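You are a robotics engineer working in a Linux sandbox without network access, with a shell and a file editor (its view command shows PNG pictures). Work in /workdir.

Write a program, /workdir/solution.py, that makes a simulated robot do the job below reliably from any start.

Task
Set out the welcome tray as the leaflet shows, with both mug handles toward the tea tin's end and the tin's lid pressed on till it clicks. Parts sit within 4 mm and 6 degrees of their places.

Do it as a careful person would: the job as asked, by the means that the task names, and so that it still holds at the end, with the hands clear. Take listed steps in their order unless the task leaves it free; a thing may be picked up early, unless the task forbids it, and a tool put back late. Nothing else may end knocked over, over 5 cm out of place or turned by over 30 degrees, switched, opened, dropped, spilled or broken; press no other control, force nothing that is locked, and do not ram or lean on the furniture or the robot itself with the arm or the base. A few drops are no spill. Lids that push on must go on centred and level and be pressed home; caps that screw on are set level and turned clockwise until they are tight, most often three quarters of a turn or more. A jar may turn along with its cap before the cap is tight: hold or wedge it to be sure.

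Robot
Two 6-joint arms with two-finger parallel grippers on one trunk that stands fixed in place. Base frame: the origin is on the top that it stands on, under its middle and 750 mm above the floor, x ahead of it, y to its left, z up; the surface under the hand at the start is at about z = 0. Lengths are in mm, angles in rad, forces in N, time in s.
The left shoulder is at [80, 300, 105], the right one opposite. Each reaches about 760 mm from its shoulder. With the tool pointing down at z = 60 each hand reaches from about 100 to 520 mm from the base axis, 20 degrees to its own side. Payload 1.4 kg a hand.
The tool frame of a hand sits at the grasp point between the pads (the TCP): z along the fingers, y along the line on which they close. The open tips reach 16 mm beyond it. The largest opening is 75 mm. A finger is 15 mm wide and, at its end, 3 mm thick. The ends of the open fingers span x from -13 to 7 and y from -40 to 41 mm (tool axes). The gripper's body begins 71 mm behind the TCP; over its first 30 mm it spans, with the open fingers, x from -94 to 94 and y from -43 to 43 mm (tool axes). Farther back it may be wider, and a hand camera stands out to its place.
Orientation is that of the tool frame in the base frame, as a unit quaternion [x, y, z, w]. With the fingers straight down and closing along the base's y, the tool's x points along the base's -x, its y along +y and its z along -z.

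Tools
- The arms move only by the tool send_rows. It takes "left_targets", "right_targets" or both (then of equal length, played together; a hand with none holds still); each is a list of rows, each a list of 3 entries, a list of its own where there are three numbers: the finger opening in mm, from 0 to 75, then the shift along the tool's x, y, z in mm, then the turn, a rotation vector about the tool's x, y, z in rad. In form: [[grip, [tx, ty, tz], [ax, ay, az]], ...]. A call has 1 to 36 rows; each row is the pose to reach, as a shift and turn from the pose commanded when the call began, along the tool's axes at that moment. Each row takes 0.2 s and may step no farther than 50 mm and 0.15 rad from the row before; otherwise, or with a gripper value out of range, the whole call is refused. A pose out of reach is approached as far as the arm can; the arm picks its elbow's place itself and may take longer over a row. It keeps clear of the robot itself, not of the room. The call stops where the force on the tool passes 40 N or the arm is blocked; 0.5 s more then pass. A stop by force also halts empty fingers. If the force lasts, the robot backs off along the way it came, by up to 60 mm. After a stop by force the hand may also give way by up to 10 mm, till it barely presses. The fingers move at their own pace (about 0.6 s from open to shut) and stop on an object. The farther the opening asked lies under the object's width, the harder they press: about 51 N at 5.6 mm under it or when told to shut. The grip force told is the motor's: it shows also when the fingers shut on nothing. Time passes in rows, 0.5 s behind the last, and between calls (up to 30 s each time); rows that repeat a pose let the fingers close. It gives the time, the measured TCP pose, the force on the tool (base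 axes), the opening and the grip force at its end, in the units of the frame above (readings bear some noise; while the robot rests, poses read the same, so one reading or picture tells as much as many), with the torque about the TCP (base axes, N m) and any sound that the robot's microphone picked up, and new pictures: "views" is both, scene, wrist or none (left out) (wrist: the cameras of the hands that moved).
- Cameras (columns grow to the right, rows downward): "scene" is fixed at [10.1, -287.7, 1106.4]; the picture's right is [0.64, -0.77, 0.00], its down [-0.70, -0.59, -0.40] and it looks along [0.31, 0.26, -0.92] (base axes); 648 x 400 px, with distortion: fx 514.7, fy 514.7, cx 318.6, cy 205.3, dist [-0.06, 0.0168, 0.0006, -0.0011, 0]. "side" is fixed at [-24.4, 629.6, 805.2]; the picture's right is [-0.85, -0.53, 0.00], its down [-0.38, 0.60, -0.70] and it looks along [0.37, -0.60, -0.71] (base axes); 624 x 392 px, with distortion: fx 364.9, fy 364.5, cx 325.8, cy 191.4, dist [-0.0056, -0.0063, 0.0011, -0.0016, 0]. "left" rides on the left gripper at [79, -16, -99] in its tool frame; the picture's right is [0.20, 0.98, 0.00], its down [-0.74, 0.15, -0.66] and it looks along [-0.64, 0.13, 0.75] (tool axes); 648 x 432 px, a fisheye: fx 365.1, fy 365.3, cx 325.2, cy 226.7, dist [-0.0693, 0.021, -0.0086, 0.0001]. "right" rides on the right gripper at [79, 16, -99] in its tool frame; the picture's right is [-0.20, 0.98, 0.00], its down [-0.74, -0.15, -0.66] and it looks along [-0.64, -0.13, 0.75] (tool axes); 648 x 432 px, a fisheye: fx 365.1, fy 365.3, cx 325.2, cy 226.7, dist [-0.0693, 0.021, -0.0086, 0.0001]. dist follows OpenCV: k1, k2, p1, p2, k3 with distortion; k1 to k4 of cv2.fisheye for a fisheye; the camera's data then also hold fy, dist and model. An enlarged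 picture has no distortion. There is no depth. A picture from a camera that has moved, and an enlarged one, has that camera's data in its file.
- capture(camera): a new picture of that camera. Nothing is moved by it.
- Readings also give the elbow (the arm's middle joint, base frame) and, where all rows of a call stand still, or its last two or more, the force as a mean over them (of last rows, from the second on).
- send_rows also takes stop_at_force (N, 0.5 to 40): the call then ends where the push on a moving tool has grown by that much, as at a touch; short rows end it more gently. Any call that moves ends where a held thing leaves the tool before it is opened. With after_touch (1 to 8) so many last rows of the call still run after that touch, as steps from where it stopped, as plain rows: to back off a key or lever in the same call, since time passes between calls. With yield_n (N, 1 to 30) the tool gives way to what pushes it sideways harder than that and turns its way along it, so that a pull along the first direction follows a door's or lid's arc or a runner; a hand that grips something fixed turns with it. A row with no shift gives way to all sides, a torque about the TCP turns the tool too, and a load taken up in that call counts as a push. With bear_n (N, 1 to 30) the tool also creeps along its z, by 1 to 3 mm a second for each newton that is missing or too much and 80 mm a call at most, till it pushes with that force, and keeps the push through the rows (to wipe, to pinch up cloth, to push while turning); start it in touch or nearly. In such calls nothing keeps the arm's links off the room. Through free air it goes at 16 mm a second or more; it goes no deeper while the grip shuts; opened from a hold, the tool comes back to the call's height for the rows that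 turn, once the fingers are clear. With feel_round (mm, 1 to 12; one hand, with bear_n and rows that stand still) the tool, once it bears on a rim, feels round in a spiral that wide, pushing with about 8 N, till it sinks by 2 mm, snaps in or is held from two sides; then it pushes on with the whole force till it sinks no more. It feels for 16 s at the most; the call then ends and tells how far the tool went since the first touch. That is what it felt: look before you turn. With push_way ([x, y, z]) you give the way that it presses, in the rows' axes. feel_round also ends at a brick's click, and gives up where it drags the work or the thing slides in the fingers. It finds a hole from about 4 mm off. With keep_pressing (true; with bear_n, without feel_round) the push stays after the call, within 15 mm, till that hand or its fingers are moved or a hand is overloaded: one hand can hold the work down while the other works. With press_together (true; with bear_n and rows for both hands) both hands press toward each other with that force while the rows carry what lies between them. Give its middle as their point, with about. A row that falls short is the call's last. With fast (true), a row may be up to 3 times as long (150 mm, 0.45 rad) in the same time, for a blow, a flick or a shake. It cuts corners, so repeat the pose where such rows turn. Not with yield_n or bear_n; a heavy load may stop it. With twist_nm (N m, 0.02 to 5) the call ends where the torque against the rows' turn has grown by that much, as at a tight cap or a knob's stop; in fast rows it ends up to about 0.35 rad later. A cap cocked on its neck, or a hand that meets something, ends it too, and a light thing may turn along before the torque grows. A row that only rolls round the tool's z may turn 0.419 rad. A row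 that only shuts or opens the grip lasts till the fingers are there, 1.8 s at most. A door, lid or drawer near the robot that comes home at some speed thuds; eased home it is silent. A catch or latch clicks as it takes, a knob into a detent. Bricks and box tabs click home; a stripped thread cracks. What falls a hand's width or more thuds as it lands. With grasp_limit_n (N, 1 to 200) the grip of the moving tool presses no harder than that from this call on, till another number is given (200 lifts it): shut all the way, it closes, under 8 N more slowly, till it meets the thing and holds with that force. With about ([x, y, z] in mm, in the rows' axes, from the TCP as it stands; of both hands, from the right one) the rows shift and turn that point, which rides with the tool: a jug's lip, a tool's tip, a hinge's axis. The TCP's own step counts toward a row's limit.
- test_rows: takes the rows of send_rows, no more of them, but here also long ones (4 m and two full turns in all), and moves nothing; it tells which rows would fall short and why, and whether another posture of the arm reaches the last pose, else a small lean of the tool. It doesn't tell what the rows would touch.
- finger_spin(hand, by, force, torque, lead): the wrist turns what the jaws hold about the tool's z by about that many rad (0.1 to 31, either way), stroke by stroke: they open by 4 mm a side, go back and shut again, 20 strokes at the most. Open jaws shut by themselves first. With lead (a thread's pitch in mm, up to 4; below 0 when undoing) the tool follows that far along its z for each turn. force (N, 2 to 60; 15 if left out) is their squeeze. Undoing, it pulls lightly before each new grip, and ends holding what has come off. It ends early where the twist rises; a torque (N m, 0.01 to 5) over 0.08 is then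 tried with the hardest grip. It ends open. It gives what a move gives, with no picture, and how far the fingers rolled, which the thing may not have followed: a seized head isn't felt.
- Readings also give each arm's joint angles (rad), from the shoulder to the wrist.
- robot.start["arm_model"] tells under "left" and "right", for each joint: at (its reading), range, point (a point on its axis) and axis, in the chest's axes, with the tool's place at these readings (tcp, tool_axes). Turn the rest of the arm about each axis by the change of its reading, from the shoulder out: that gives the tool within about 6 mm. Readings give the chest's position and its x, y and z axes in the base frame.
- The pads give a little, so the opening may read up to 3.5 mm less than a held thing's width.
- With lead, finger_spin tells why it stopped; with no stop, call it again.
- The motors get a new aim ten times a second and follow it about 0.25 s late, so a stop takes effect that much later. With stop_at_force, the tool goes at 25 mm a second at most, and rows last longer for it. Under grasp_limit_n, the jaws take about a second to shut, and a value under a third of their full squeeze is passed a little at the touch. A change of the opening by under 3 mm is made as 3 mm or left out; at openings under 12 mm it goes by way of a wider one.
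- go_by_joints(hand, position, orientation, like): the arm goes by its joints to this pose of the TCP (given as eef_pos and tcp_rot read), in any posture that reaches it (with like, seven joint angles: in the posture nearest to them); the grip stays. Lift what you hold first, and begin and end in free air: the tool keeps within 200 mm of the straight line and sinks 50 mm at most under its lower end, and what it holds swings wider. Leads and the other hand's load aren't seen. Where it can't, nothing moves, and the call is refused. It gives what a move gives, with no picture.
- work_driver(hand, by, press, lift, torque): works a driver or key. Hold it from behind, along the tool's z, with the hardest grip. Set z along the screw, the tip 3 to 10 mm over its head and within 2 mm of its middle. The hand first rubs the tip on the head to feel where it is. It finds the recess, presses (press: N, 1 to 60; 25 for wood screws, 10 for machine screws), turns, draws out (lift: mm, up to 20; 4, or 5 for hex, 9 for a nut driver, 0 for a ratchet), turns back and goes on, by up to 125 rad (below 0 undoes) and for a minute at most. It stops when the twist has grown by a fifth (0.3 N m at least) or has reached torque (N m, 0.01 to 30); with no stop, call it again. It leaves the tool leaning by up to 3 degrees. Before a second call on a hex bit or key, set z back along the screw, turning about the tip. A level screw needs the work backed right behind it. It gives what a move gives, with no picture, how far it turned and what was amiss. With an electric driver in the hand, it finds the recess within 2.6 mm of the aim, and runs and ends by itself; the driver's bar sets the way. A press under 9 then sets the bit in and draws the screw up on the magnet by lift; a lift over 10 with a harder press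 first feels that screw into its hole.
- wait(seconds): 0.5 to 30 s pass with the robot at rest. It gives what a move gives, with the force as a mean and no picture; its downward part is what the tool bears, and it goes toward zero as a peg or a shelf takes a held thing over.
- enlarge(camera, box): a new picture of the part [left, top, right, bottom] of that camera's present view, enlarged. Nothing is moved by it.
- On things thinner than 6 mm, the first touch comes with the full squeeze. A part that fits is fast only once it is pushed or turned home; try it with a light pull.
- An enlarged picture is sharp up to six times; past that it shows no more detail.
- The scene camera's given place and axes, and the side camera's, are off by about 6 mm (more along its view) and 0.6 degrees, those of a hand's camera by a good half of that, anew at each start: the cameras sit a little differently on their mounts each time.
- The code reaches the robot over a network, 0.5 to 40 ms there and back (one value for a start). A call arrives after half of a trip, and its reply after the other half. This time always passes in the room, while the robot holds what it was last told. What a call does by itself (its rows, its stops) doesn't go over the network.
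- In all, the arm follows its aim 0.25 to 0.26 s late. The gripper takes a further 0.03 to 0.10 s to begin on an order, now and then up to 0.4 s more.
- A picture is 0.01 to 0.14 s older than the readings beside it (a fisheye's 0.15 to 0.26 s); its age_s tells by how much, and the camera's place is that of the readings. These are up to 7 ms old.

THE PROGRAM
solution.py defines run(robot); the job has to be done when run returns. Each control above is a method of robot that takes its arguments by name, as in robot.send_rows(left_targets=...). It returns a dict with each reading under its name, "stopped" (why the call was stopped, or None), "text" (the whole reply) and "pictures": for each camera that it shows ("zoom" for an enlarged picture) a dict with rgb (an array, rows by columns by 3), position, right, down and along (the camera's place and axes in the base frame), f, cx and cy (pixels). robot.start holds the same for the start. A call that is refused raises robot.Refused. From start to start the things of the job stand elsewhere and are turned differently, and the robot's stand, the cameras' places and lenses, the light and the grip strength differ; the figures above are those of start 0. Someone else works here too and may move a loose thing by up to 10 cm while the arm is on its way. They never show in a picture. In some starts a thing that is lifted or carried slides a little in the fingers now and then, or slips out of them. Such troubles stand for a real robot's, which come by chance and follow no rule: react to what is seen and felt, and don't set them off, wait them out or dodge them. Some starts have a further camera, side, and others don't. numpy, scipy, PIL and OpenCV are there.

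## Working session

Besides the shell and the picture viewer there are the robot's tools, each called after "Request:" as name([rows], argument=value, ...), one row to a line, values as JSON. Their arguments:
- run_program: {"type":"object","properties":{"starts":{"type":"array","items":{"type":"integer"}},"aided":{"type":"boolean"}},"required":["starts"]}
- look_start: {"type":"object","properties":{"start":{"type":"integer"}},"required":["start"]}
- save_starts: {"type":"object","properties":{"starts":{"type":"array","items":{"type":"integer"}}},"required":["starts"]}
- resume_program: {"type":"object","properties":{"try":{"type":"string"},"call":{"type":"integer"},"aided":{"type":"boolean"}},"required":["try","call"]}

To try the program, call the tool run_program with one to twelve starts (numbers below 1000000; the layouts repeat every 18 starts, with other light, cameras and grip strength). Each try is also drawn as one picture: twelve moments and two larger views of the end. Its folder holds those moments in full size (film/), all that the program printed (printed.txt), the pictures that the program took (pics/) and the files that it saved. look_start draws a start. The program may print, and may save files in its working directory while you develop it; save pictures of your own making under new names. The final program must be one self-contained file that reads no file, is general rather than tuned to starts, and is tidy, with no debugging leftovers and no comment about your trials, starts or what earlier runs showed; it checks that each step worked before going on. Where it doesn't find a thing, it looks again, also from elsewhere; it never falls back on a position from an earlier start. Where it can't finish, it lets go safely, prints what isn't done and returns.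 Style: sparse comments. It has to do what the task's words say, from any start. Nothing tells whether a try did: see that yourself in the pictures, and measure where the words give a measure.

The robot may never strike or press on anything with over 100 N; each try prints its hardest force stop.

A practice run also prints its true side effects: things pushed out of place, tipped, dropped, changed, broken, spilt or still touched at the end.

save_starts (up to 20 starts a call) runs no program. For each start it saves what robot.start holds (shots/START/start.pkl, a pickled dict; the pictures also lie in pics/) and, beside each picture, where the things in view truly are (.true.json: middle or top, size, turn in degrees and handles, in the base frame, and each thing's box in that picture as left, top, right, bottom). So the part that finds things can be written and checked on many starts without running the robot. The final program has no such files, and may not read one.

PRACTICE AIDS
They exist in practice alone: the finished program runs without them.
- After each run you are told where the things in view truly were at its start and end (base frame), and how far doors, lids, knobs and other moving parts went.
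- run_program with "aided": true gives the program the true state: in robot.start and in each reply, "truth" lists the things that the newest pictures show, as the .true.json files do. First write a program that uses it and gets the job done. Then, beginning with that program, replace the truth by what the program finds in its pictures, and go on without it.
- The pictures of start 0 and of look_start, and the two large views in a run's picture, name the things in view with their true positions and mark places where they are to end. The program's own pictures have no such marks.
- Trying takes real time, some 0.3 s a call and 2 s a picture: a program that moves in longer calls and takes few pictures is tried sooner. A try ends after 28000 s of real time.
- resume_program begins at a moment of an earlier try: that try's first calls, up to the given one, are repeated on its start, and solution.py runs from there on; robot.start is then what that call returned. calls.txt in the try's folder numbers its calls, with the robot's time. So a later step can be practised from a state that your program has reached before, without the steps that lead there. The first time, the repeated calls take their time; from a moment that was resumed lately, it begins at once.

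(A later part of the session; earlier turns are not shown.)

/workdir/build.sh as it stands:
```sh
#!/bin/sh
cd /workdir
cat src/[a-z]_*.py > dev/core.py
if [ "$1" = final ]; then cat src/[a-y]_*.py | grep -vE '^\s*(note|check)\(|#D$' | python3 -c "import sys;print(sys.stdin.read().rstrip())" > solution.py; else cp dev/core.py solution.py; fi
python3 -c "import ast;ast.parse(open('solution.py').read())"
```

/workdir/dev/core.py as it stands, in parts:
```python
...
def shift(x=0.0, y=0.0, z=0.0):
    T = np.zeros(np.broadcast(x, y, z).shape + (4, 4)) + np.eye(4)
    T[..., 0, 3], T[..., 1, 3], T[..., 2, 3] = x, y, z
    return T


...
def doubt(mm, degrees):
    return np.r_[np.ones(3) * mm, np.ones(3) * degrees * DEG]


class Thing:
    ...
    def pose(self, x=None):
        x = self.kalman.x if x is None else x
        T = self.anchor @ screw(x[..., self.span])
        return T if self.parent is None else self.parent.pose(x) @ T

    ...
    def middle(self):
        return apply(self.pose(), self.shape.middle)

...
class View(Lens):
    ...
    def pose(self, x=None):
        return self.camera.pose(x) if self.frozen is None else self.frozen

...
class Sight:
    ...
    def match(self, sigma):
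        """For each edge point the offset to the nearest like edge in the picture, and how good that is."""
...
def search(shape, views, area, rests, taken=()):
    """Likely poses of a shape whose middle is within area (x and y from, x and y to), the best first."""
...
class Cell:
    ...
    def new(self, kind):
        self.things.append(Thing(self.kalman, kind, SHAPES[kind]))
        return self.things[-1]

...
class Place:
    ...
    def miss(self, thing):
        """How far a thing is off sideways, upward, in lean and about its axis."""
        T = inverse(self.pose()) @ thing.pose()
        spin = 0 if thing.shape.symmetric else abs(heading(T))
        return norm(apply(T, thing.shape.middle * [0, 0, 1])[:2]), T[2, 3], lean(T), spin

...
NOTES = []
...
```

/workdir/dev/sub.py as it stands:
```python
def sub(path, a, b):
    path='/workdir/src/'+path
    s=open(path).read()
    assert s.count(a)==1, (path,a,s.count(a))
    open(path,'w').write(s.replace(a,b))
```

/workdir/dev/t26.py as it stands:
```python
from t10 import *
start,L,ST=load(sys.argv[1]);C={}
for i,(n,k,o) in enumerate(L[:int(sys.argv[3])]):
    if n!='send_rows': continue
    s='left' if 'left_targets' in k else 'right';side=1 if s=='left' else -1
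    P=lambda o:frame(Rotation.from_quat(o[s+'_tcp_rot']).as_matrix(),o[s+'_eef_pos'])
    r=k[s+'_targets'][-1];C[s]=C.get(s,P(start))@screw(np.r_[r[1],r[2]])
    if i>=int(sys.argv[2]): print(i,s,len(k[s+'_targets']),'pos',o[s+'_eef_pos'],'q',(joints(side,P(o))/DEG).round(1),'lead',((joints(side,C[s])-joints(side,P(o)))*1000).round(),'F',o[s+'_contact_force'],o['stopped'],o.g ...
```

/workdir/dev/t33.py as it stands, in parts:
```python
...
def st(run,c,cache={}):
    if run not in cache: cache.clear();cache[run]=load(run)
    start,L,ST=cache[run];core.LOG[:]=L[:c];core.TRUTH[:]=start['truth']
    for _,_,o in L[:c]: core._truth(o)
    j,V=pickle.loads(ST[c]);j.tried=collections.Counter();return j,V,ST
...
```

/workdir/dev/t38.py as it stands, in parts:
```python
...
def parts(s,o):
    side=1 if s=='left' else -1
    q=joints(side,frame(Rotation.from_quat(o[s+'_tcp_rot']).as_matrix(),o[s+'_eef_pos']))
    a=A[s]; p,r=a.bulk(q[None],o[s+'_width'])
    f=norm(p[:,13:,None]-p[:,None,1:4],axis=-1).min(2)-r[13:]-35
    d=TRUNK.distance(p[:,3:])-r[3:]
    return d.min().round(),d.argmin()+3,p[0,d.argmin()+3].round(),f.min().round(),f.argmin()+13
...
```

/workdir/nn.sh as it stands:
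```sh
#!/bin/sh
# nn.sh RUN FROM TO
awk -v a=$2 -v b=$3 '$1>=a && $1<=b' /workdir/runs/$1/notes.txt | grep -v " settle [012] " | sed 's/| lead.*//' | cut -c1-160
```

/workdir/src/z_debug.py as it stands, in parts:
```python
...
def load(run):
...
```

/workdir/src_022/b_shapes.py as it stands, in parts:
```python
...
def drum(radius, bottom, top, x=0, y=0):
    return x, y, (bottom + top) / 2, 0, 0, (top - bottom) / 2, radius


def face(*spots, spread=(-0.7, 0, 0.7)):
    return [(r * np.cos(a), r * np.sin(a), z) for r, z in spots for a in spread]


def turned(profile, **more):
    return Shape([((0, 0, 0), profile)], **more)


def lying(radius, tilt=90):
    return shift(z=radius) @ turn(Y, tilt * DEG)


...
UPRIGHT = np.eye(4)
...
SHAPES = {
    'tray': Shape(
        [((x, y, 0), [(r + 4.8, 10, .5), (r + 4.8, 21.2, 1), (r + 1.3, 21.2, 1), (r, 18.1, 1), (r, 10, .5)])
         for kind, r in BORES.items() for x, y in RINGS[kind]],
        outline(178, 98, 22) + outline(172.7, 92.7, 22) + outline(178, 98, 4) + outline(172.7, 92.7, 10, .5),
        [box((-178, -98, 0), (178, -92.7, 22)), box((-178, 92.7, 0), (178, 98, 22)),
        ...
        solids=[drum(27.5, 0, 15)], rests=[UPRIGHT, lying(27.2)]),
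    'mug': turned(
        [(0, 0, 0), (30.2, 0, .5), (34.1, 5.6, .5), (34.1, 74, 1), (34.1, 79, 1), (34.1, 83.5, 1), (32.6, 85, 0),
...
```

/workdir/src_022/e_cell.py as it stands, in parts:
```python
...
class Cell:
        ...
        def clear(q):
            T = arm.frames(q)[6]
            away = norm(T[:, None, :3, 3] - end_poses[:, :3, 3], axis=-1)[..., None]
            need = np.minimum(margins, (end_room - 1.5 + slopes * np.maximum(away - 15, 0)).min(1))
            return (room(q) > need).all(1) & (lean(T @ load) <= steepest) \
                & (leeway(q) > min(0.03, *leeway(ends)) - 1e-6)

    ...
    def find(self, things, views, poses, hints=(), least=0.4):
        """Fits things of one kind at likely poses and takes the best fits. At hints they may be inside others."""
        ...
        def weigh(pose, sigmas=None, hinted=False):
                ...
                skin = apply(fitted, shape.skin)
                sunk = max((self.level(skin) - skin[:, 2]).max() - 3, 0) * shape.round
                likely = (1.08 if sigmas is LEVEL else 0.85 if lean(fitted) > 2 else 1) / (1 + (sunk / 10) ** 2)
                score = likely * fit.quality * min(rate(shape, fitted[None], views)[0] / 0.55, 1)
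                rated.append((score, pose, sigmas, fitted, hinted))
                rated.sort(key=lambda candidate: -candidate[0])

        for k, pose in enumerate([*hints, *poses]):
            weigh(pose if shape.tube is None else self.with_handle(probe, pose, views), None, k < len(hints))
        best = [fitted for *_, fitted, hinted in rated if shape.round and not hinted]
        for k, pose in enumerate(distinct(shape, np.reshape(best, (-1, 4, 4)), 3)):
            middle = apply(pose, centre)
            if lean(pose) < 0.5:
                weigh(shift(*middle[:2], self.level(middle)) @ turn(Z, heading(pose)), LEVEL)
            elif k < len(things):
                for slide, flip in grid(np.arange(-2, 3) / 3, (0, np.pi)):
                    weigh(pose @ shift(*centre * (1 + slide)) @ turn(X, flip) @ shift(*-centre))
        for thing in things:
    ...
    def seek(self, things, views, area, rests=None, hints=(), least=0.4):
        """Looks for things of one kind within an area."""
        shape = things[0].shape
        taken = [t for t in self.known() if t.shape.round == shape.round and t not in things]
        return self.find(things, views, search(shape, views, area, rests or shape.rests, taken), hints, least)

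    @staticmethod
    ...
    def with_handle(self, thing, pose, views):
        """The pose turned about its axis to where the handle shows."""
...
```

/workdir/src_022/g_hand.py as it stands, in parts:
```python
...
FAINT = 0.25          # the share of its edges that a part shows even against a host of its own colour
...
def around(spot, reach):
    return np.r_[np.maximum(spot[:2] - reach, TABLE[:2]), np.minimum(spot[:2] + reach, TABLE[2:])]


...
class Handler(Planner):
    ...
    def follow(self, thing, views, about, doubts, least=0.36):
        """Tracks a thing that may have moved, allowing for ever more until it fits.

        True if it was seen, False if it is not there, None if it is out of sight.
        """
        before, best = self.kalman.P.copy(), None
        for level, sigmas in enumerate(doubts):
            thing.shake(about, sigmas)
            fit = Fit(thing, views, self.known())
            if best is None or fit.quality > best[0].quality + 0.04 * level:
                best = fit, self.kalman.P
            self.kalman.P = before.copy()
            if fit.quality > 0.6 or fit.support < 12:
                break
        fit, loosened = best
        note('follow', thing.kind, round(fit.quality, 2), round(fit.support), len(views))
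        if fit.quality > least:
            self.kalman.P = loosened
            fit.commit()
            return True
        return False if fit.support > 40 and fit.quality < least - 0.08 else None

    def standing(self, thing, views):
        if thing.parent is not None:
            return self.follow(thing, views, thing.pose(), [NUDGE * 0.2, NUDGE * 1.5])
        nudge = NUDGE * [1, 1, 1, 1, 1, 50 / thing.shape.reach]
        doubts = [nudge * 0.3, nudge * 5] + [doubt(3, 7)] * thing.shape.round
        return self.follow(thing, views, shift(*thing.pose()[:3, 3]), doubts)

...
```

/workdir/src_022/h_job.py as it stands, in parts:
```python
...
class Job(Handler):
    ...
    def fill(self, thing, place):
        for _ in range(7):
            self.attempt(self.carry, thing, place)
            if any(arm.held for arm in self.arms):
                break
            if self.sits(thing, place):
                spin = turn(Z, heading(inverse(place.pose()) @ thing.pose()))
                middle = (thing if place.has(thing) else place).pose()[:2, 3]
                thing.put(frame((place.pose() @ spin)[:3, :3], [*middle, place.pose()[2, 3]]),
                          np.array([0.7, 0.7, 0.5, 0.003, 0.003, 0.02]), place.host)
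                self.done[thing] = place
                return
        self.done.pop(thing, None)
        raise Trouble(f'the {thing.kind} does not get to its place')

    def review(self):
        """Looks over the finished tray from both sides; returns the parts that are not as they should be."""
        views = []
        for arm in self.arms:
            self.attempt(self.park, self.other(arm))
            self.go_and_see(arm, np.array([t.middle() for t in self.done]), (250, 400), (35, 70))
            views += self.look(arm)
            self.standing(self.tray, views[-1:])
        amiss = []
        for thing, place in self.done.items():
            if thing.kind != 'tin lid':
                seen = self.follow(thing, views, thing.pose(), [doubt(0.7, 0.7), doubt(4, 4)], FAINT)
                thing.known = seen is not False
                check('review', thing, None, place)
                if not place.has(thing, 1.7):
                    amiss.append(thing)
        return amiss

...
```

View /workdir/runs/023_start110/film.png

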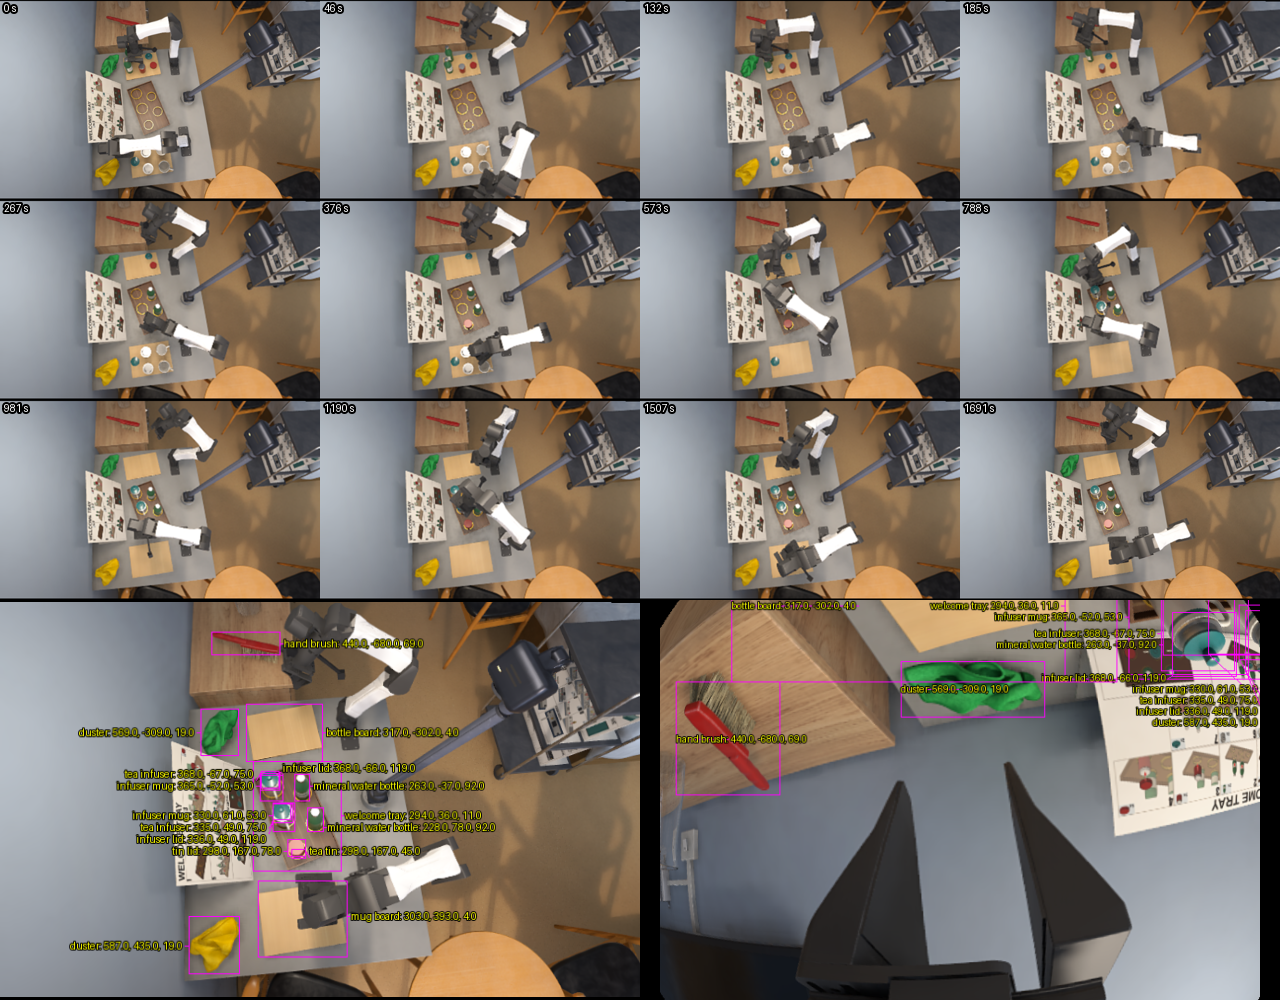

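```bash
cd /workdir && sed -n 520,600p runs/023_start110/calls.txt | cut -c1-110 | awk 'NR%2==0' | head -45; ls runs/023_start110/pics | wc -l; ls runs/023_start110/pics | sed -n 1,6p
```

```text
521 736.7 s send_rows
523 739.9 s wait
525 740.0 s capture
527 746.7 s send_rows
529 747.7 s capture
531 754.5 s send_rows
533 755.5 s capture
535 762.5 s send_rows
537 763.5 s capture
539 767.7 s send_rows
541 768.7 s capture
543 774.3 s send_rows
545 775.4 s capture
547 787.7 s send_rows
549 790.1 s wait
551 790.2 s enlarge
553 793.8 s send_rows
555 794.9 s capture
557 796.6 s send_rows
559 797.7 s capture
561 800.6 s send_rows
563 804.1 s send_rows
565 805.1 s capture
567 806.6 s send_rows
569 807.6 s capture
571 811.4 s send_rows
573 812.4 s capture
575 815.1 s send_rows
577 818.0 s send_rows
579 819.5 s capture
581 822.7 s wait
583 822.8 s capture
585 832.3 s send_rows
587 833.4 s capture
589 835.5 s send_rows
591 836.5 s capture
593 838.1 s send_rows
595 841.4 s send_rows
597 843.6 s wait
599 843.7 s capture
598
000_left.json
000_left.png
000_right.json
000_right.png
000_scene.json
000_scene.png
```

```bash
cd /workdir && cp solution.py final_023.py && ./build.sh && rm -f runs/019*/log.pkl
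```

```text
(no output)
```

Request:
run_program(starts=[110,112], aided=true)

```text
start 110: the program ran to its end; ended at 819 s after 573 calls; force stops 0; side effects: none; picture: runs/024_start110/film.png
truly, at the start (base frame, mm): welcome tray middle [294.0, 36.0, 11.0], turned 107.0 degrees; infuser mug middle [214.0, 333.0, 51.0], turned -162.0 degrees; tea infuser middle [327.0, 344.0, 43.0], turned 93.0 degrees; infuser lid middle [255.0, -377.0, 24.0], turned -87.0 degrees; mineral water bottle middle [410.0, -266.0, 90.0], turned -105.0 degrees; infuser mug middle [208.0, 444.0, 51.0], turned 153.0 degrees; tea infuser middle [321.0, 444.0, 43.0], turned 93.0 degrees; infuser lid middle [405.0, 399.0, 24.0], turned 93.0 degrees; mineral water bottle middle [400.0, -364.0, 90.0], turned 102.0 degrees; tea tin middle [312.0, -258.0, 43.0], turned -84.0 degrees; tin lid middle [225.0, -292.0, 16.0], turned 96.0 degrees; bottle board middle [317.0, -302.0, 4.0], turned -84.0 degrees; mug board middle [302.0, 393.0, 4.0], turned -87.0 degrees; duster middle [587.0, 435.0, 19.0], its own corners [[545.0, 437.0, 2.0], [530.0, 369.0, 18.0], [527.0, 366.0, 20.0], [618.0, 534.0, 2.0]], 25% lying open; duster middle [569.0, -309.0, 19.0], its own corners [[646.0, -290.0, 2.0], [553.0, -333.0, 2.0], [494.0, -418.0, 2.0], [628.0, -257.0, 5.0]], 29% lying open; tray leaflet middle [567.0, 53.0, 133.0], turned -86.0 degrees
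truly, at the end (base frame, mm): welcome tray middle [294.0, 36.0, 11.0], turned 107.0 degrees; infuser mug middle [365.0, -53.0, 53.0], turned 106.0 degrees; tea infuser middle [368.0, -67.0, 75.0], turned 33.0 degrees; infuser lid middle [369.0, -68.0, 119.0], turned -41.0 degrees; mineral water bottle middle [228.0, 78.0, 92.0], turned -43.0 degrees; infuser mug middle [330.0, 64.0, 53.0], turned 107.0 degrees; tea infuser middle [335.0, 49.0, 75.0], turned 6.0 degrees; infuser lid middle [336.0, 48.0, 119.0], turned 35.0 degrees; mineral water bottle middle [262.0, -38.0, 92.0], turned 164.0 degrees; tea tin middle [298.0, 168.0, 45.0], turned -52.0 degrees; tin lid middle [298.0, 168.0, 78.0], turned 157.0 degrees; mug board middle [302.0, 393.0, 4.0], turned -87.0 degrees; bottle board middle [317.0, -302.0, 4.0], turned -84.0 degrees; duster middle [569.0, -309.0, 19.0], its own corners [[646.0, -290.0, 2.0], [553.0, -333.0, 2.0], [494.0, -418.0, 2.0], [628.0, -257.0, 5.0]], 29% lying open; hand brush middle [440.0, -680.0, 69.0], turned 160.0 degrees; duster middle [587.0, 435.0, 19.0], its own corners [[545.0, 437.0, 2.0], [530.0, 369.0, 18.0], [527.0, 366.0, 20.0], [618.0, 534.0, 2.0]], 25% lying open
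out of the left arm's reach
the mug cannot be set down as it is held
The tray is set out.
cpu 163 calls 573 MB 273

start 112: the program ran to its end; ended at 704 s after 534 calls; force stops 0; side effects: none; picture: runs/024_start112/film.png
truly, at the start (base frame, mm): welcome tray middle [340.0, 119.0, 11.0], turned -94.0 degrees; infuser mug middle [259.0, 396.0, 51.0], turned -163.0 degrees; tea infuser middle [373.0, 402.0, 43.0], turned 92.0 degrees; infuser lid middle [349.0, -216.0, 24.0], turned 178.0 degrees; mineral water bottle middle [453.0, -135.0, 90.0], turned -11.0 degrees; infuser mug middle [258.0, 507.0, 51.0], turned 152.0 degrees; tea infuser middle [371.0, 502.0, 43.0], turned 92.0 degrees; infuser lid middle [453.0, 455.0, 24.0], turned 92.0 degrees; mineral water bottle middle [310.0, -131.0, 90.0], turned -102.0 degrees; tea tin middle [265.0, -338.0, 41.0], turned -71.0 degrees; tin lid middle [356.0, -327.0, 15.0], turned 64.0 degrees; bottle board middle [355.0, -225.0, 4.0], turned -90.0 degrees; mug board middle [350.0, 452.0, 4.0], turned -88.0 degrees; duster middle [619.0, -259.0, 19.0], its own corners [[696.0, -240.0, 2.0], [603.0, -283.0, 2.0], [544.0, -368.0, 2.0], [678.0, -207.0, 5.0]], 29% lying open; hand brush middle [490.0, -630.0, 69.0], turned 160.0 degrees; duster middle [637.0, 485.0, 19.0], its own corners [[595.0, 487.0, 2.0], [580.0, 419.0, 18.0], [577.0, 416.0, 20.0], [668.0, 584.0, 2.0]], 25% lying open
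truly, at the end (base frame, mm): welcome tray middle [340.0, 119.0, 11.0], turned -94.0 degrees; infuser mug middle [297.0, 108.0, 53.0], turned -94.0 degrees; tea infuser middle [299.0, 122.0, 75.0], turned 43.0 degrees; infuser lid middle [299.0, 122.0, 119.0], turned -139.0 degrees; mineral water bottle middle [396.0, 176.0, 92.0], turned 16.0 degrees; infuser mug middle [307.0, 227.0, 53.0], turned -94.0 degrees; tea infuser middle [309.0, 242.0, 75.0], turned 44.0 degrees; infuser lid middle [309.0, 243.0, 119.0], turned 45.0 degrees; mineral water bottle middle [388.0, 55.0, 92.0], turned -76.0 degrees; tea tin middle [289.0, -4.0, 45.0], turned -2.0 degrees; tin lid middle [289.0, -4.0, 78.0], turned -163.0 degrees; mug board middle [350.0, 452.0, 4.0], turned -89.0 degrees; bottle board middle [355.0, -225.0, 4.0], turned -90.0 degrees; hand brush middle [490.0, -630.0, 69.0], turned 160.0 degrees
The tray is set out.
cpu 131 calls 534 MB 276
```

```bash
cd /workdir && for r in runs/024_start110 runs/024_start112 runs/022* runs/020*; do echo $(basename $r) $(grep -B1 "review tin" $r/notes.txt | head -2 | sed 's/true.*| miss/miss/; s/| host.*//' | cut -d' ' -f2- | tr '\n' ' '); done; grep -B1 "review" runs/024_start110/notes.txt | grep -v "^--" | sed 's/true.*| miss/miss/; s/| host.*//' | paste - - | cut -c1-120;  grep "plan\|TROUBLE" runs/024_start110/notes.txt | cut -c1-130
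```

```text
024_start110 follow tin 0.17 14 2 review tin miss [-1. 1.1 0.5] 0.1 0.0
024_start112 follow tin 0.55 31 2 review tin miss [ 0.6 -1.5 0.9] 0.4 0.0
022_start66 follow tin 0.46 35 2 review tin miss [-0. 0.3 0.3] 0.2 0.0
022_start68 follow tin 0.45 29 2 review tin miss [ 0.1 -0.6 0.3] 0.3 0.0
022_start70 follow tin 0.34 24 2 review tin miss [0.1 0.5 0.4] 0.3 0.0
022_start73 follow tin 0.42 93 2 review tin miss [-1.2 -0.2 1.6] 0.4 0.0
022_start74 follow tin 0.5 35 2 review tin miss [-0.8 -1.4 -1.3] 1.0 0.0
022_start91 follow tin 0.43 68 2 review tin miss [-1.7 1.5 7.1] 3.2 0.0
020_start38 follow tin 0.43 18 2 review tin miss [-0.5 1.2 0.4] 0.3 0.0
020_start40 follow tin 0.51 43 2 review tin miss [ 0. -0.2 0.5] 0.4 0.0
020_start42 follow tin 0.43 20 2 review tin miss [-0. -1.4 0.6] 0.3 0.0
020_start43 follow tin 0.48 22 2 review tin miss [-0.6 -1.8 3.7] 1.6 0.0
020_start45 follow tin 0.45 25 2 review tin miss [ 0.8 -0.6 0.4] 0.3 0.0
020_start46 follow tin 0.46 28 2 review tin miss [-0.9 -1.1 0.3] 0.3 0.0
020_start47 follow tin 0.3 36 2 review tin miss [-0.4 -0.3 0.6] 0.3 0.0
020_start48 follow tin 0.36 23 2 review tin miss [ 0.4 -0.7 0.9] 0.3 0.0
571 follow bottle 0.58 178 2	571 review bottle miss [-0.1  0.6 -0.5] 0.1 0.0 
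571 follow bottle 0.57 232 2	571 review bottle miss [-0.3  0.2 -0. ] 0.4 0.0 
571 follow tin 0.17 14 2	571 review tin miss [-1.   1.1  0.5] 0.1 0.0 
571 follow mug 0.51 258 2	571 review mug miss [-0.7 -0.1  0.6] 0.1 1.2 
571 follow mug 0.59 267 2	571 review mug miss [0.3 1.3 0.2] 0.1 0.7 
571 follow infuser 0.48 143 2	571 review infuser miss [-0.8 -0.9  0.3] 0.0 0.0 
571 follow infuser 0.54 150 2	571 review infuser miss [ 0.8 -0.1 -0. ] 0.2 0.0 
571 follow infuser lid 0.49 177 2	571 review infuser lid miss [ 0.1 -0.1 -0.4] 0.3 0.0 
571 follow infuser lid 0.58 176 2	571 review infuser lid miss [ 0.1 -1.4 -0.1] 0.1 0.0 
45 plan bottle -0.5 right direct [ 6.4  6.2 88.6 62.6  3.4  4.8] 2
90 plan bottle -0.6 right direct [-9.9  4.9 90.5 61.9  2.3  3.7] 2
131 plan tin 1.1 left direct [-66.7  47.5  59.4  26.9  -4.9  -6.7] 10
174 plan tin lid 9.0 left direct [-72.1  49.2  63.5  21.9  12.1  11.1] 10
232 plan mug 0.8 left direct [  8.5 -36.8 139.8  53.7 -11.1 -23.9] 8
257 TROUBLE out of the left arm's reach 
257 TROUBLE the mug cannot be set down as it is held 
272 plan mug 0.8 right direct [ 36.2  24.1  84.2  62.1  -8.5 -36.8] 7
318 plan mug 0.6 left direct [ 41.  -15.4 126.7  59.2  10.9  50.3] 7
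364 plan infuser 3.7 left direct [  7.7 -23.9 136.1  32.1  -4.9  -7.5] 8
420 plan infuser 3.4 left direct [ 28.7  -7.7 121.   41.4  -1.7  -2.7] 7
476 plan infuser lid 0.5 right direct [-19.9 -13.5 135.5  45.8  -0.5  -6.1] 4
520 plan infuser lid -0.0 left direct [ 16.1  16.  104.3  43.4  -0.7  -0.8] 4
```

```bash
cd /workdir && sed -n 540,660p runs/023_start110/calls.txt | awk '{printf "%s:%s ", $1, $4} END{print ""}' | sed 's/send_rows/s/g; s/capture/c/g; s/enlarge/E/g; s/wait/w/g'; ls runs/023_start110/pics | grep png | awk -F_ '$1>=255 && $1<=299' | tr '\n' ' '; ls runs/023_start110/pics | tail -3
```

```text
540:w 541:c 542:E 543:s 544:w 545:c 546:E 547:s 548:s 549:w 550:c 551:E 552:s 553:s 554:w 555:c 556:E 557:s 558:w 559:c 560:s 561:s 562:s 563:s 564:w 565:c 566:E 567:s 568:w 569:c 570:s 571:s 572:w 573:c 574:s 575:s 576:s 577:s 578:w 579:c 580:c 581:w 582:c 583:c 584:E 585:s 586:w 587:c 588:c 589:s 590:w 591:c 592:c 593:s 594:s 595:s 596:s 597:w 598:c 599:c 600:s 601:s 602:s 603:w 604:c 605:c 606:s 607:s 608:w 609:c 610:s 611:s 612:w 613:c 614:s 615:s 616:w 617:c 618:E 619:s 620:w 621:c 622:E 623:s 624:w 625:c 626:E 627:s 628:w 629:c 630:s 631:w 632:c 633:E 634:s 635:w 636:c 637:s 638:w 639:c 640:E 641:s 642:w 643:c 644:s 645:w 646:c 647:E 648:s 649:w 650:c 651:E 652:s 653:w 654:c 655:E 656:s 657:w 658:c 659:s 660:w 
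255_zoom.png 258_left.png 261_left.png 268_left.png 269_right.png 270_zoom.png 273_left.png 274_right.png 279_left.png 280_right.png 287_left.png 288_right.png 294_left.png 295_right.png 299_left.png 880_right.png
881_zoom.json
881_zoom.png
```

```bash
cd /workdir && ./nn.sh 024_start110 232 272 | grep -v "follow \(tray\|infuser\|bottle\|tin\)"; python3 dev/t26.py 024_start110 247 258 | cut -c1-170; grep -v "send_rows$\|wait$\|capture$\|enlarge$" runs/023_start112/calls.txt | head
```

```text
232 plan mug 0.8 left direct [  8.5 -36.8 139.8  53.7 -11.1 -23.9] 8
237 follow mug 0.55 273 2
237 follow mug 0.61 340 2
240 follow mug 0.53 277 1
240 approach mug true [214.0, 333.0, 51.0] 0 err [ 7.6 -5.9  0.1] 0.3 
244 follow mug 0.39 275 1
244 approach mug true [214.0, 333.0, 51.0] 0 err [ 7.5 -5.9  0.1] 0.3 
245 width mug 67.5
251 follow mug 0.4 314 2
252 follow mug 0.55 323 3
252 lifted mug true [215.0, 335.0, 76.0] 0 err [ 8.4 -6.6  0.8] 0.3 
257 follow mug 0.36 353 2
257 found mug 0.34 True False [38. 35. 34.]
257 regain True mug true [366.0, -53.0, 86.0] 1 err [ 28.8 -18.7  -0.6] -98.6
257 hover mug true [366.0, -53.0, 86.0] 1 err [ 28.7 -19.    0.3] -98.7 | miss [ 2.3 -1.6 34. ] 1.6 102.5 | host [ 9.3 -5.5  1.9] -0.2 
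257 TROUBLE out of the left arm's reach 
257 TROUBLE the mug cannot be set down as it is held 
272 found mug 0.76 False True [76. 70. 70. 67. 59.]
272 located mug true [366.0, -52.0, 53.0] 0 err [ 9.4 -4.6 -0.5] -0.3
272 plan mug 0.8 right direct [ 36.2  24.1  84.2  62.1  -8.5 -36.8] 7
247 right 12 pos [263.6, -205.8, 140.6] q [ 30.5 -41.  134.9  45.1   0.6 -27.5] lead [-1. -5.  6. -5.  0. -2.] F [0.2, -0.7, 1.6] None None
252 left 36 pos [372.2, -49.8, 128.8] q [-47.8  30.   66.9  57.    2.9   5.9] lead [ -1.   1. -24.  -8.   3.   7.] F [-3.2, 5.9, -4.4] None None
253 left 3 pos [367.1, -68.9, 123.3] q [-49.6  32.5  64.4  56.7   3.4   6.6] lead [ -2.  -3. -15.  -9.   1.   5.] F [-2.3, 2.3, -3.6] None None
257 left 3 pos [366.0, -67.8, 115.7] q [-49.7  32.5  66.   55.7   3.3   6.7] lead [ -3. -12.   1. -21.  -4.  -3.] F [0.7, 0.3, -0.2] None None
```

```bash
cd /workdir && cat dev/t24.py | head -30; ls runs/024_start110/pics | awk -F_ '$1>=240 && $1<=258' | grep png | tr '\n' ' '; python3 -c "
from PIL import Image
import glob
fs=[f for f in sorted(glob.glob('runs/024_start110/pics/*.png')) if 244<=int(f.split('/')[-1][:3])<=259 and 'zoom' not in f][-4:]
im=Image.new('RGB',(1296,864))
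for k,f in enumerate(fs): im.paste(Image.open(f),(648*(k%2),432*(k//2)))
im.save('v/a.png');print(fs)"
```

```text
from t10 import *
run,kind=sys.argv[1:3]
start,L,ST=load(run);ims=[]
for c in map(int,sys.argv[3].split(',')):
    core.LOG[:]=L[:c]
    for _,_,o in L[:c]: core._truth(o)
    for sig in eval(sys.argv[4]):
        j,V=pickle.loads(ST[c])
        if V[0].camera.kind=='scene' and c-1 in ST:
            V=[View(list(L[v.index][2]['pictures'].values())[0],next(a for a in j.arms if a.name==v.camera.kind).camera,{a:(a.q,a.width) for a in j.arms}) for v in pickle.loads(ST[c-1])[1]]+V
        ts=[t for t in j.things if t.kind==kind];t=ts[int(sys.argv[5]) if len(sys.argv)>5 else 0];t.known=True
        t.loosen(doubt(*sig));f=Fit(t,V,j.known());f.commit()
        print(c,sig,round(f.quality,2),round(f.support),[round(Fit(t,[v],j.known()).quality,2) for v in V],*core._err(t))
        for v in V:
            p=v.project(apply(inverse(v.pose()),t.middle()));im=draw(v,[t],3);x,y=(np.clip(p,60,v.size-60)*3).astype(int);ims.append(im[y-180:y+180,x-180:x+180])
mont(ims,'v/a.png',6,.8)
246_left.png 251_left.png 256_left.png ['runs/024_start110/pics/246_left.png', 'runs/024_start110/pics/251_left.png', 'runs/024_start110/pics/256_left.png']
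```

View /workdir/v/a.png

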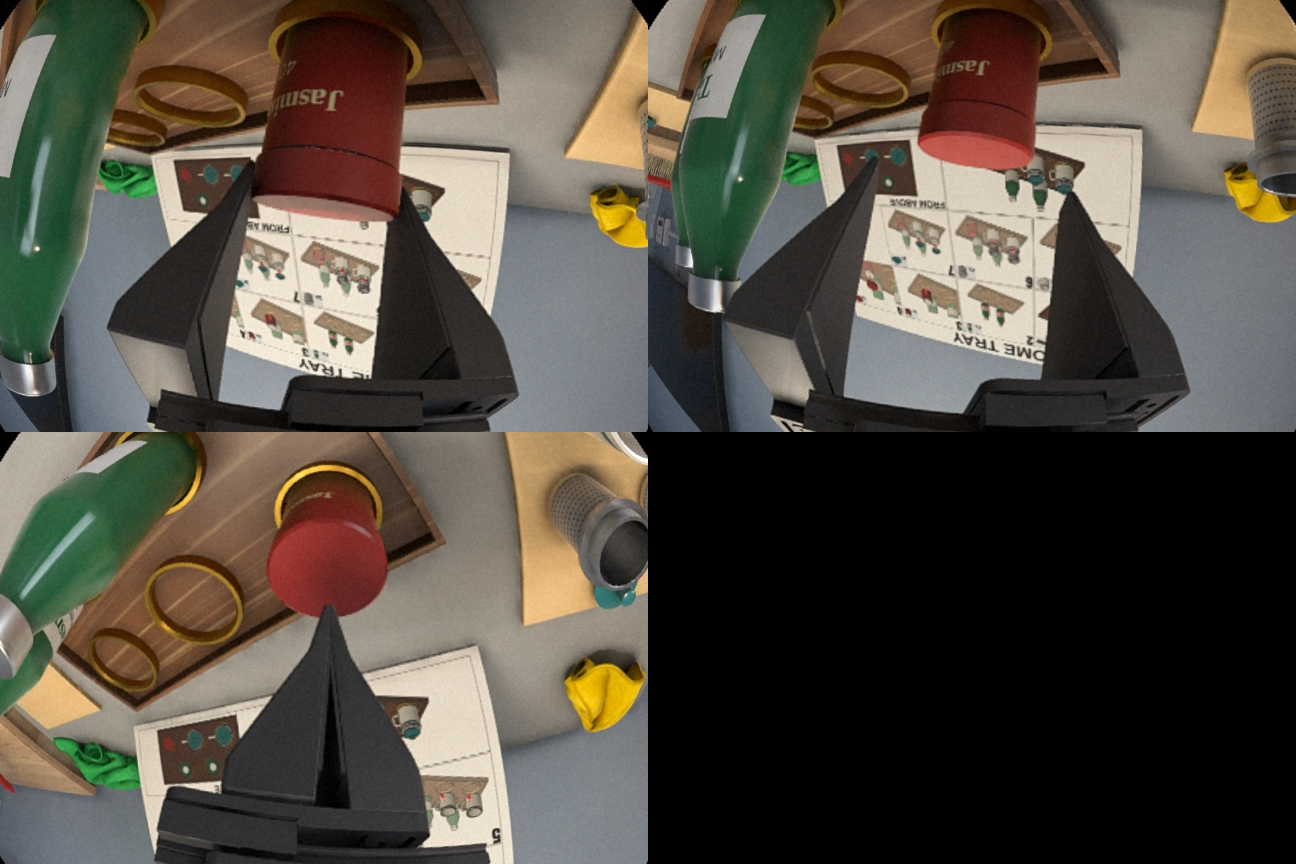

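```bash
cd /workdir && for k in 0 1; do python3 dev/t24.py 024_start110 mug 244,257 "[(1,1)]" $k && cp v/a.png v/m$k.png; done
```

```text
244 (1, 1) 0.38 277 [np.float64(0.4)] true [214.0, 333.0, 51.0] 0 err [ 7.2 -5.8 -0.3] 0.0
257 (1, 1) 0.38 349 [np.float64(0.39), np.float64(0.34)] true [366.0, -53.0, 86.0] 1 err [10.5 -5.3 -1.1] 0.5
244 (1, 1) 0.5 127 [np.float64(0.5)] true [208.0, 444.0, 51.0] 0 err [ 8.1 -6.   0.6] -0.2
257 (1, 1) 0.39 62 [0.0, np.float64(0.41)] true [208.0, 444.0, 51.0] 0 err [ 9.  -6.3  1.9] -0.0
```

View /workdir/v/m0.png

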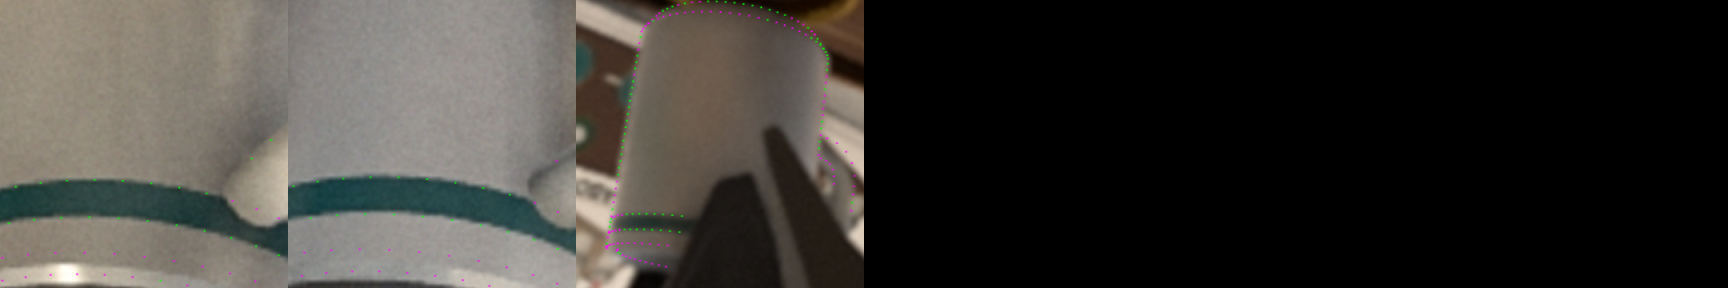

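```bash
cd /workdir && cat > dev/q.py <<'E'
import glob,re,sys,collections,numpy as np
D=collections.defaultdict(list)
for p in sys.argv[1:]:
  for f in glob.glob(f'runs/{p}*/notes.txt'):
    last={}
    for l in open(f):
        m=re.match(r'(\d+) follow (.*?) ([\d.]+) (\d+) (\d+)$',l)
        if m: last[m[2]]=(int(m[1]),float(m[3]),int(m[4]))
        m=re.match(r'(\d+) (approach|lifted|hover|sinking|down|released|review) (.*?) true',l)
        if m and m[3] in last: D[m[3],m[2]].append(last[m[3]][1])
for k in sorted(D): print(k,len(D[k]),np.sort(D[k])[:5],np.median(D[k]).round(2))
E
python3 dev/q.py 019 020 022 024; grep -c "regain" runs/0{19,20,22,24}*/notes.txt | grep -v ":0"
```

```text
('bottle', 'approach') 104 [0.39 0.41 0.42 0.43 0.44] 0.54
('bottle', 'down') 52 [0.4  0.44 0.46 0.48 0.52] 0.6
('bottle', 'hover') 107 [0.38 0.41 0.43 0.45 0.46] 0.62
('bottle', 'lifted') 53 [0.49 0.5  0.5  0.52 0.52] 0.58
('bottle', 'released') 52 [0.48 0.49 0.51 0.53 0.54] 0.59
('bottle', 'review') 50 [0.45 0.48 0.48 0.5  0.51] 0.57
('infuser', 'approach') 100 [0.5  0.5  0.52 0.53 0.54] 0.6
('infuser', 'down') 48 [0.44 0.44 0.45 0.45 0.46] 0.52
('infuser', 'hover') 96 [0.48 0.48 0.49 0.5  0.5 ] 0.54
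('infuser', 'lifted') 49 [0.39 0.49 0.49 0.49 0.51] 0.55
('infuser', 'released') 48 [0.48 0.48 0.49 0.5  0.5 ] 0.55
('infuser', 'review') 50 [0.36 0.38 0.44 0.46 0.47] 0.54
('infuser', 'sinking') 96 [0.47 0.48 0.48 0.48 0.49] 0.54
('infuser lid', 'approach') 96 [0.42 0.44 0.46 0.46 0.47] 0.55
('infuser lid', 'down') 48 [0.45 0.46 0.48 0.48 0.48] 0.54
('infuser lid', 'hover') 96 [0.44 0.45 0.45 0.46 0.47] 0.53
('infuser lid', 'lifted') 48 [0.44 0.44 0.46 0.47 0.48] 0.57
('infuser lid', 'released') 48 [0.43 0.43 0.45 0.46 0.46] 0.52
('infuser lid', 'review') 50 [0.49 0.52 0.53 0.53 0.54] 0.6
('mug', 'approach') 98 [0.39 0.43 0.44 0.44 0.44] 0.54
('mug', 'down') 48 [0.42 0.44 0.45 0.45 0.45] 0.51
('mug', 'hover') 98 [0.36 0.41 0.42 0.43 0.43] 0.51
('mug', 'lifted') 50 [0.39 0.4  0.43 0.46 0.47] 0.55
('mug', 'released') 48 [0.49 0.54 0.54 0.55 0.55] 0.58
('mug', 'review') 50 [0.49 0.51 0.53 0.53 0.54] 0.61
('tin', 'approach') 48 [0.47 0.52 0.52 0.53 0.54] 0.6
('tin', 'down') 24 [0.48 0.49 0.5  0.51 0.51] 0.52
('tin', 'hover') 48 [0.49 0.49 0.49 0.49 0.5 ] 0.54
('tin', 'lifted') 24 [0.49 0.5  0.51 0.52 0.52] 0.56
('tin', 'released') 24 [0.53 0.55 0.56 0.56 0.56] 0.6
('tin', 'review') 25 [0.   0.   0.17 0.3  0.31] 0.43
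('tin lid', 'approach') 50 [0.44 0.49 0.49 0.52 0.53] 0.62
('tin lid', 'down') 25 [0.3  0.31 0.33 0.33 0.34] 0.36
('tin lid', 'hover') 50 [0.46 0.48 0.48 0.48 0.49] 0.53
('tin lid', 'lifted') 25 [0.53 0.55 0.59 0.59 0.6 ] 0.62
('tin lid', 'released') 24 [0.37 0.38 0.4  0.42 0.42] 0.46
runs/019_start36/notes.txt:1
runs/019_start37/notes.txt:1
runs/019_start44/notes.txt:2
runs/024_start110/notes.txt:1
```

```bash
cd /workdir && for r in 023_start112 024_start112; do awk '{printf "%s", substr($4,1,1)} END{print ""}' runs/$r/calls.txt | sed 's/e/E\n/g' | tr '\n' ' ' | cut -c1-900; echo; done; grep "plan" runs/024_start112/notes.txt | cut -c1-100; cat runs/023_start112/calls.txt | head -3
```

```text
ssssE swcswcswcE swcswcswcsswcswcswcE swcswcswcssswcE swcsswcsssswccE ssswccswccssssssswccssswccsswcE ssswcsssswcssswccE sswccsswccsssssssswccssswccsswcE swcswcsssswccE swccssswccsssswccssswccsswcE sswcssswcE swcswcsssswccE sswccswccsssssswccssswccsswcsssssssssswcE swcswcsssswccE sswccswccssssswccssswccsswcE swcsswcsssssswccE sswccswccssssswccssswccsswcE swcswcsssswccE swccsswccsswccswccsssssssssswccssswccsswcE swcsswcsssswccE sswccsswccsssswccswccsssssswccssswccsswcE sswcswcsssswccE swccsswccssssssssssssswccssswccssswcE sswcssswcsssswccE swccswccssssswccssswccsswcsswcss 

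ssssE swcswcswcE swcswcswcsswcswcswcE swcswcswcssswcE swcssswcssssswccE ssswccssswccsssssswccssswccsswcE swcssssswcsssswccE sswccssswccsssssswccssswccsswcE swcsssswcssssswccE swccssswccsssswccssswccsswcE sswcswcsssswccE swccssswccssssssswccssswccsswcssssssssswcE swcswcsssswccE sswccswccssssswccssswccsswcE swcsswcsssswccE sswccsswccsssswccssswccsswcE swcswcsssswccE swccswccssswccswccssssswccssswccsswcE swcswcsssswccE swccswccssswccswccssswccssswccsswcE swcsswcsssswccE swccsswccsssssssswccssswccssswcE swcswcsssswccE swccswccsssssssssswccssswccsswcsswcss 

45 plan bottle 0.4 left direct [-48.9  28.8  72.8  19.6  -2.7  -1.6] 5
94 plan bottle -0.3 left direct [-60.6  26.4  64.3  50.7  -0.3   0.4] 3
143 plan tin 0.3 right direct [-24.7  -7.8 128.1  54.  -16.1   6.2] 7
189 plan tin lid 3.2 right direct [-15.   13.8 112.   57.4  -2.7  75.3] 7
246 plan mug 1.6 left direct [ 26.8 -13.2 124.5  53.9  10.   39.1] 7
288 plan mug 1.6 left direct [ 39.1   2.7 110.5  63.1   4.6  82.7] 6
331 plan infuser 2.8 left direct [ 18.6   5.7 106.2  50.2   0.7   4.4] 6
382 plan infuser 2.9 left direct [34.  15.1 94.7 52.5  0.8  4.8] 6
431 plan infuser lid 0.7 right direct [ 14.7 -10.  138.7  18.3  -1.1  -0.6] 6
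477 plan infuser lid 0.1 left direct [22.1 27.5 88.4 46.2 -1.9 -7.1] 4
1 2.4 s send_rows
2 4.7 s send_rows
3 7.2 s send_rows
```

```bash
cd /workdir && for r in runs/022*; do echo $(basename $r) $(grep -A12 SHOVE $r/notes.txt | grep "follow tray\|TROUBLE" | head -4 | cut -d' ' -f2-); done; grep -h -B1 "GONE\|UNSEEN" runs/0{19,20,22,24}*/notes.txt | grep follow | awk '$(NF-1)>40 {print $(NF-2)}' | sort | tr '\n' ' '; grep -h "follow tray" runs/0{19,20,22,24}*/notes.txt | awk '{print $4}' | sort | head -30 | tr '\n' ' '
```

```text
022_start66 follow tray 0.15 1013 2 TROUBLE the tray has moved follow tray 0.7 725 2
022_start68 follow tray 0.62 594 2 follow tray 0.69 817 2
022_start70 follow tray 0.36 885 2 follow tray 0.65 951 2
022_start73 follow tray 0.18 438 2 TROUBLE the tray has moved follow tray 0.65 550 2
022_start74 follow tray 0.05 835 2 TROUBLE the tray has moved follow tray 0.71 835 2
022_start91 follow tray 0.34 1259 2 follow tray 0.23 898 2
0.03 0.03 0.05 0.06 0.06 0.06 0.09 0.15 0.26 0.29 0.3 0.33 0.34 0.36 0.0 0.0 0.0 0.0 0.0 0.0 0.05 0.15 0.18 0.23 0.34 0.36 0.5 0.5 0.51 0.52 0.53 0.53 0.54 0.54 0.54 0.54 0.55 0.55 0.55 0.55 0.55 0.55 0.55 0.56 
```

```bash
cd /workdir && cat > /tmp/e3.py <<'E'
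import sys; sys.path.insert(0,'dev')
from sub import sub
sub('b_shapes.py','''    'mug': turned(''','''    'closed tin': turned(
        [(0, 0, 0), (23.9, 0, .5), (25.4, 2, .5), (25.4, 60.5, 0), (27.2, 60.5, .5), (27.2, 74, 1), (26.1, 75.5, .5),
         (0, 75.5, 0)],
        paint=[('red', face((25.4, 20), (25.4, 45), (27.2, 67), (12, 75.5)))],
        solids=[drum(26, 0, 61), drum(27.5, 61, 76)], rests=[UPRIGHT, lying(26)]),
    'mug': turned(''')
sub('e_cell.py','''            weigh(pose if shape.tube is None else self.with_handle(probe, pose, views), None, k < len(hints))
''','''            weigh(pose, None, k < len(hints))
''')
sub('e_cell.py','''        return self.find(things, views, search(shape, views, area, rests or shape.rests, taken), hints, least)
''','''        poses = search(shape, views, area, rests or shape.rests, taken)
        if shape.tube is not None:
            poses, hints = ([self.with_handle(things[0], T, views) for T in group] for group in (poses, hints))
        return self.find(things, views, poses, hints, least)
''')
sub('g_hand.py','''        return False if fit.support > 40 and fit.quality < least - 0.08 else None
''','''        return False if fit.support > 40 and fit.quality < least - 0.5 / np.sqrt(fit.support) else None
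''')
sub('g_hand.py','''shift(*thing.pose()[:3, 3]), doubts)''','''shift(*thing.pose()[:3, 3]), doubts, 0.36 if thing.shape.round else 0.43)''')
sub('h_job.py','''                self.done[thing] = place
                return
''','''                self.done[thing] = place
                if thing.kind == 'tin lid':
                    place.host.shape, thing.known = SHAPES['closed tin'], False
                return
''')
sub('h_job.py','''            if thing.kind != 'tin lid':
                seen''','''            if thing.kind != 'tin lid':
                seen''')
E
python3 /tmp/e3.py && ./build.sh && cat > dev/t40.py <<'E'
from t33 import *
import glob
for f in sorted(glob.glob('runs/02[24]*/log.pkl')):
    run=f.split('/')[1]
    start,L,ST=load(run);cs=sorted(ST)[-2:]
    j,V,ST=st(run,cs[1]);jj,VV=pickle.loads(ST[cs[0]])
    for w in VV:
        w.frozen=w.pose();w.camera=j.arms[0].camera;w.postures={j.arms[k]:p for k,p in enumerate(w.postures.values())}
    j.standing(j.tray,V);V=VV+V
    t=j.parts['tin'][0];t.shape=SHAPES['closed tin'];j.parts['tin lid'][0].known=False;NOTES.clear()
    r=j.follow(t,V,t.pose(),[doubt(.7,.7),doubt(4,4)],FAINT);m=j.done[t].miss(t)
    t.known=False;NOTES.append(str(j.seek([t],V,around(t.middle(),130),None,[t.pose()],0.52)))
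    print(run,r,np.round(m,2),NOTES)
E
python3 dev/t40.py | cut -c1-200
```

```text
022_start66 True [0.3 0.8 0.  0. ] ['561 follow tin 0.59 149 2', '561 found tin 0.64 False True [64. 59. 59.]', 'True']
022_start68 True [0.7 0.4 0.  0. ] ['567 follow tin 0.56 187 2', '567 found tin 0.6 False True [60. 56. 56. 56. 56. 55.]', 'True']
022_start70 True [0.5 0.7 0.  0. ] ['540 follow tin 0.63 159 2', '540 found tin 0.67 False True [67. 63. 63. 62. 55.]', 'True']
022_start73 True [1.4 0.6 0.  0. ] ['603 follow tin 0.57 187 2', '603 found tin 0.62 False True [62. 58. 57. 57.]', 'True']
022_start74 True [0.4 0.2 0.  0. ] ['543 follow tin 0.59 181 2', '543 found tin 0.63 False True [63. 60. 59. 58. 54.]', 'True']
022_start91 True [1.1 0.6 0.  0. ] ['601 follow tin 0.58 165 2', '601 found tin 0.66 False True [66. 61. 61. 59. 54.]', 'True']
024_start110 True [ 0.4 -0.2  0.   0. ] ['571 follow tin 0.6 158 2', '571 found tin 0.64 False True [64. 60. 59. 58. 57. 54.]', 'True']
024_start112 True [1.3 0.5 0.  0. ] ['532 follow tin 0.64 157 2', '532 found tin 0.68 False True [68. 64. 63. 62.]', 'True']
```

```bash
cd /workdir && python3 - <<'E'
import glob,re,collections,numpy as np
D=collections.defaultdict(list)
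for f in glob.glob('runs/0[12][0249]*/notes.txt'):
    if f[5:8]<'019': continue
    for l in open(f):
        m=re.match(r'\d+ (review|released) (.*?) true.*miss \[(.*?)\] ([\d.]+) ([\d.]+)',l)
        if m:
            v=np.array(m[3].split(),float);D[m[1],m[2]].append([np.hypot(*v[:2]),abs(v[2]),float(m[4]),float(m[5])])
for k in sorted(D): a=np.sort(D[k],0);print(k,len(a),a[-1].round(1),a[-2].round(1))
E
```

```text
('released', 'bottle') 52 [3.7 2.5 1.1 0. ] [2.7 2.2 1.1 0. ]
('released', 'infuser') 48 [3.2 0.9 1.3 0. ] [3.  0.6 1.2 0. ]
('released', 'infuser lid') 48 [3.3 0.7 1.  0. ] [2.5 0.7 0.9 0. ]
('released', 'mug') 48 [1.9 2.2 0.7 2.2] [1.9 1.7 0.7 1.1]
('released', 'tin') 24 [3.2 1.3 0.6 0. ] [1.8 0.8 0.5 0. ]
('released', 'tin lid') 24 [2.8 1.7 1.4 0. ] [2.4 1.6 1.4 0. ]
('review', 'bottle') 50 [3.2 0.7 0.7 0. ] [2.8 0.6 0.6 0. ]
('review', 'infuser') 50 [4.2 1.5 3.2 0. ] [3.1 1.4 2.  0. ]
('review', 'infuser lid') 50 [2.8 1.2 1.  0. ] [2.2 0.9 0.8 0. ]
('review', 'mug') 50 [1.7 0.8 0.6 2.3] [1.6 0.7 0.5 1.9]
('review', 'tin') 25 [3.8 7.1 3.2 0. ] [3.7 3.7 1.6 0. ]
```

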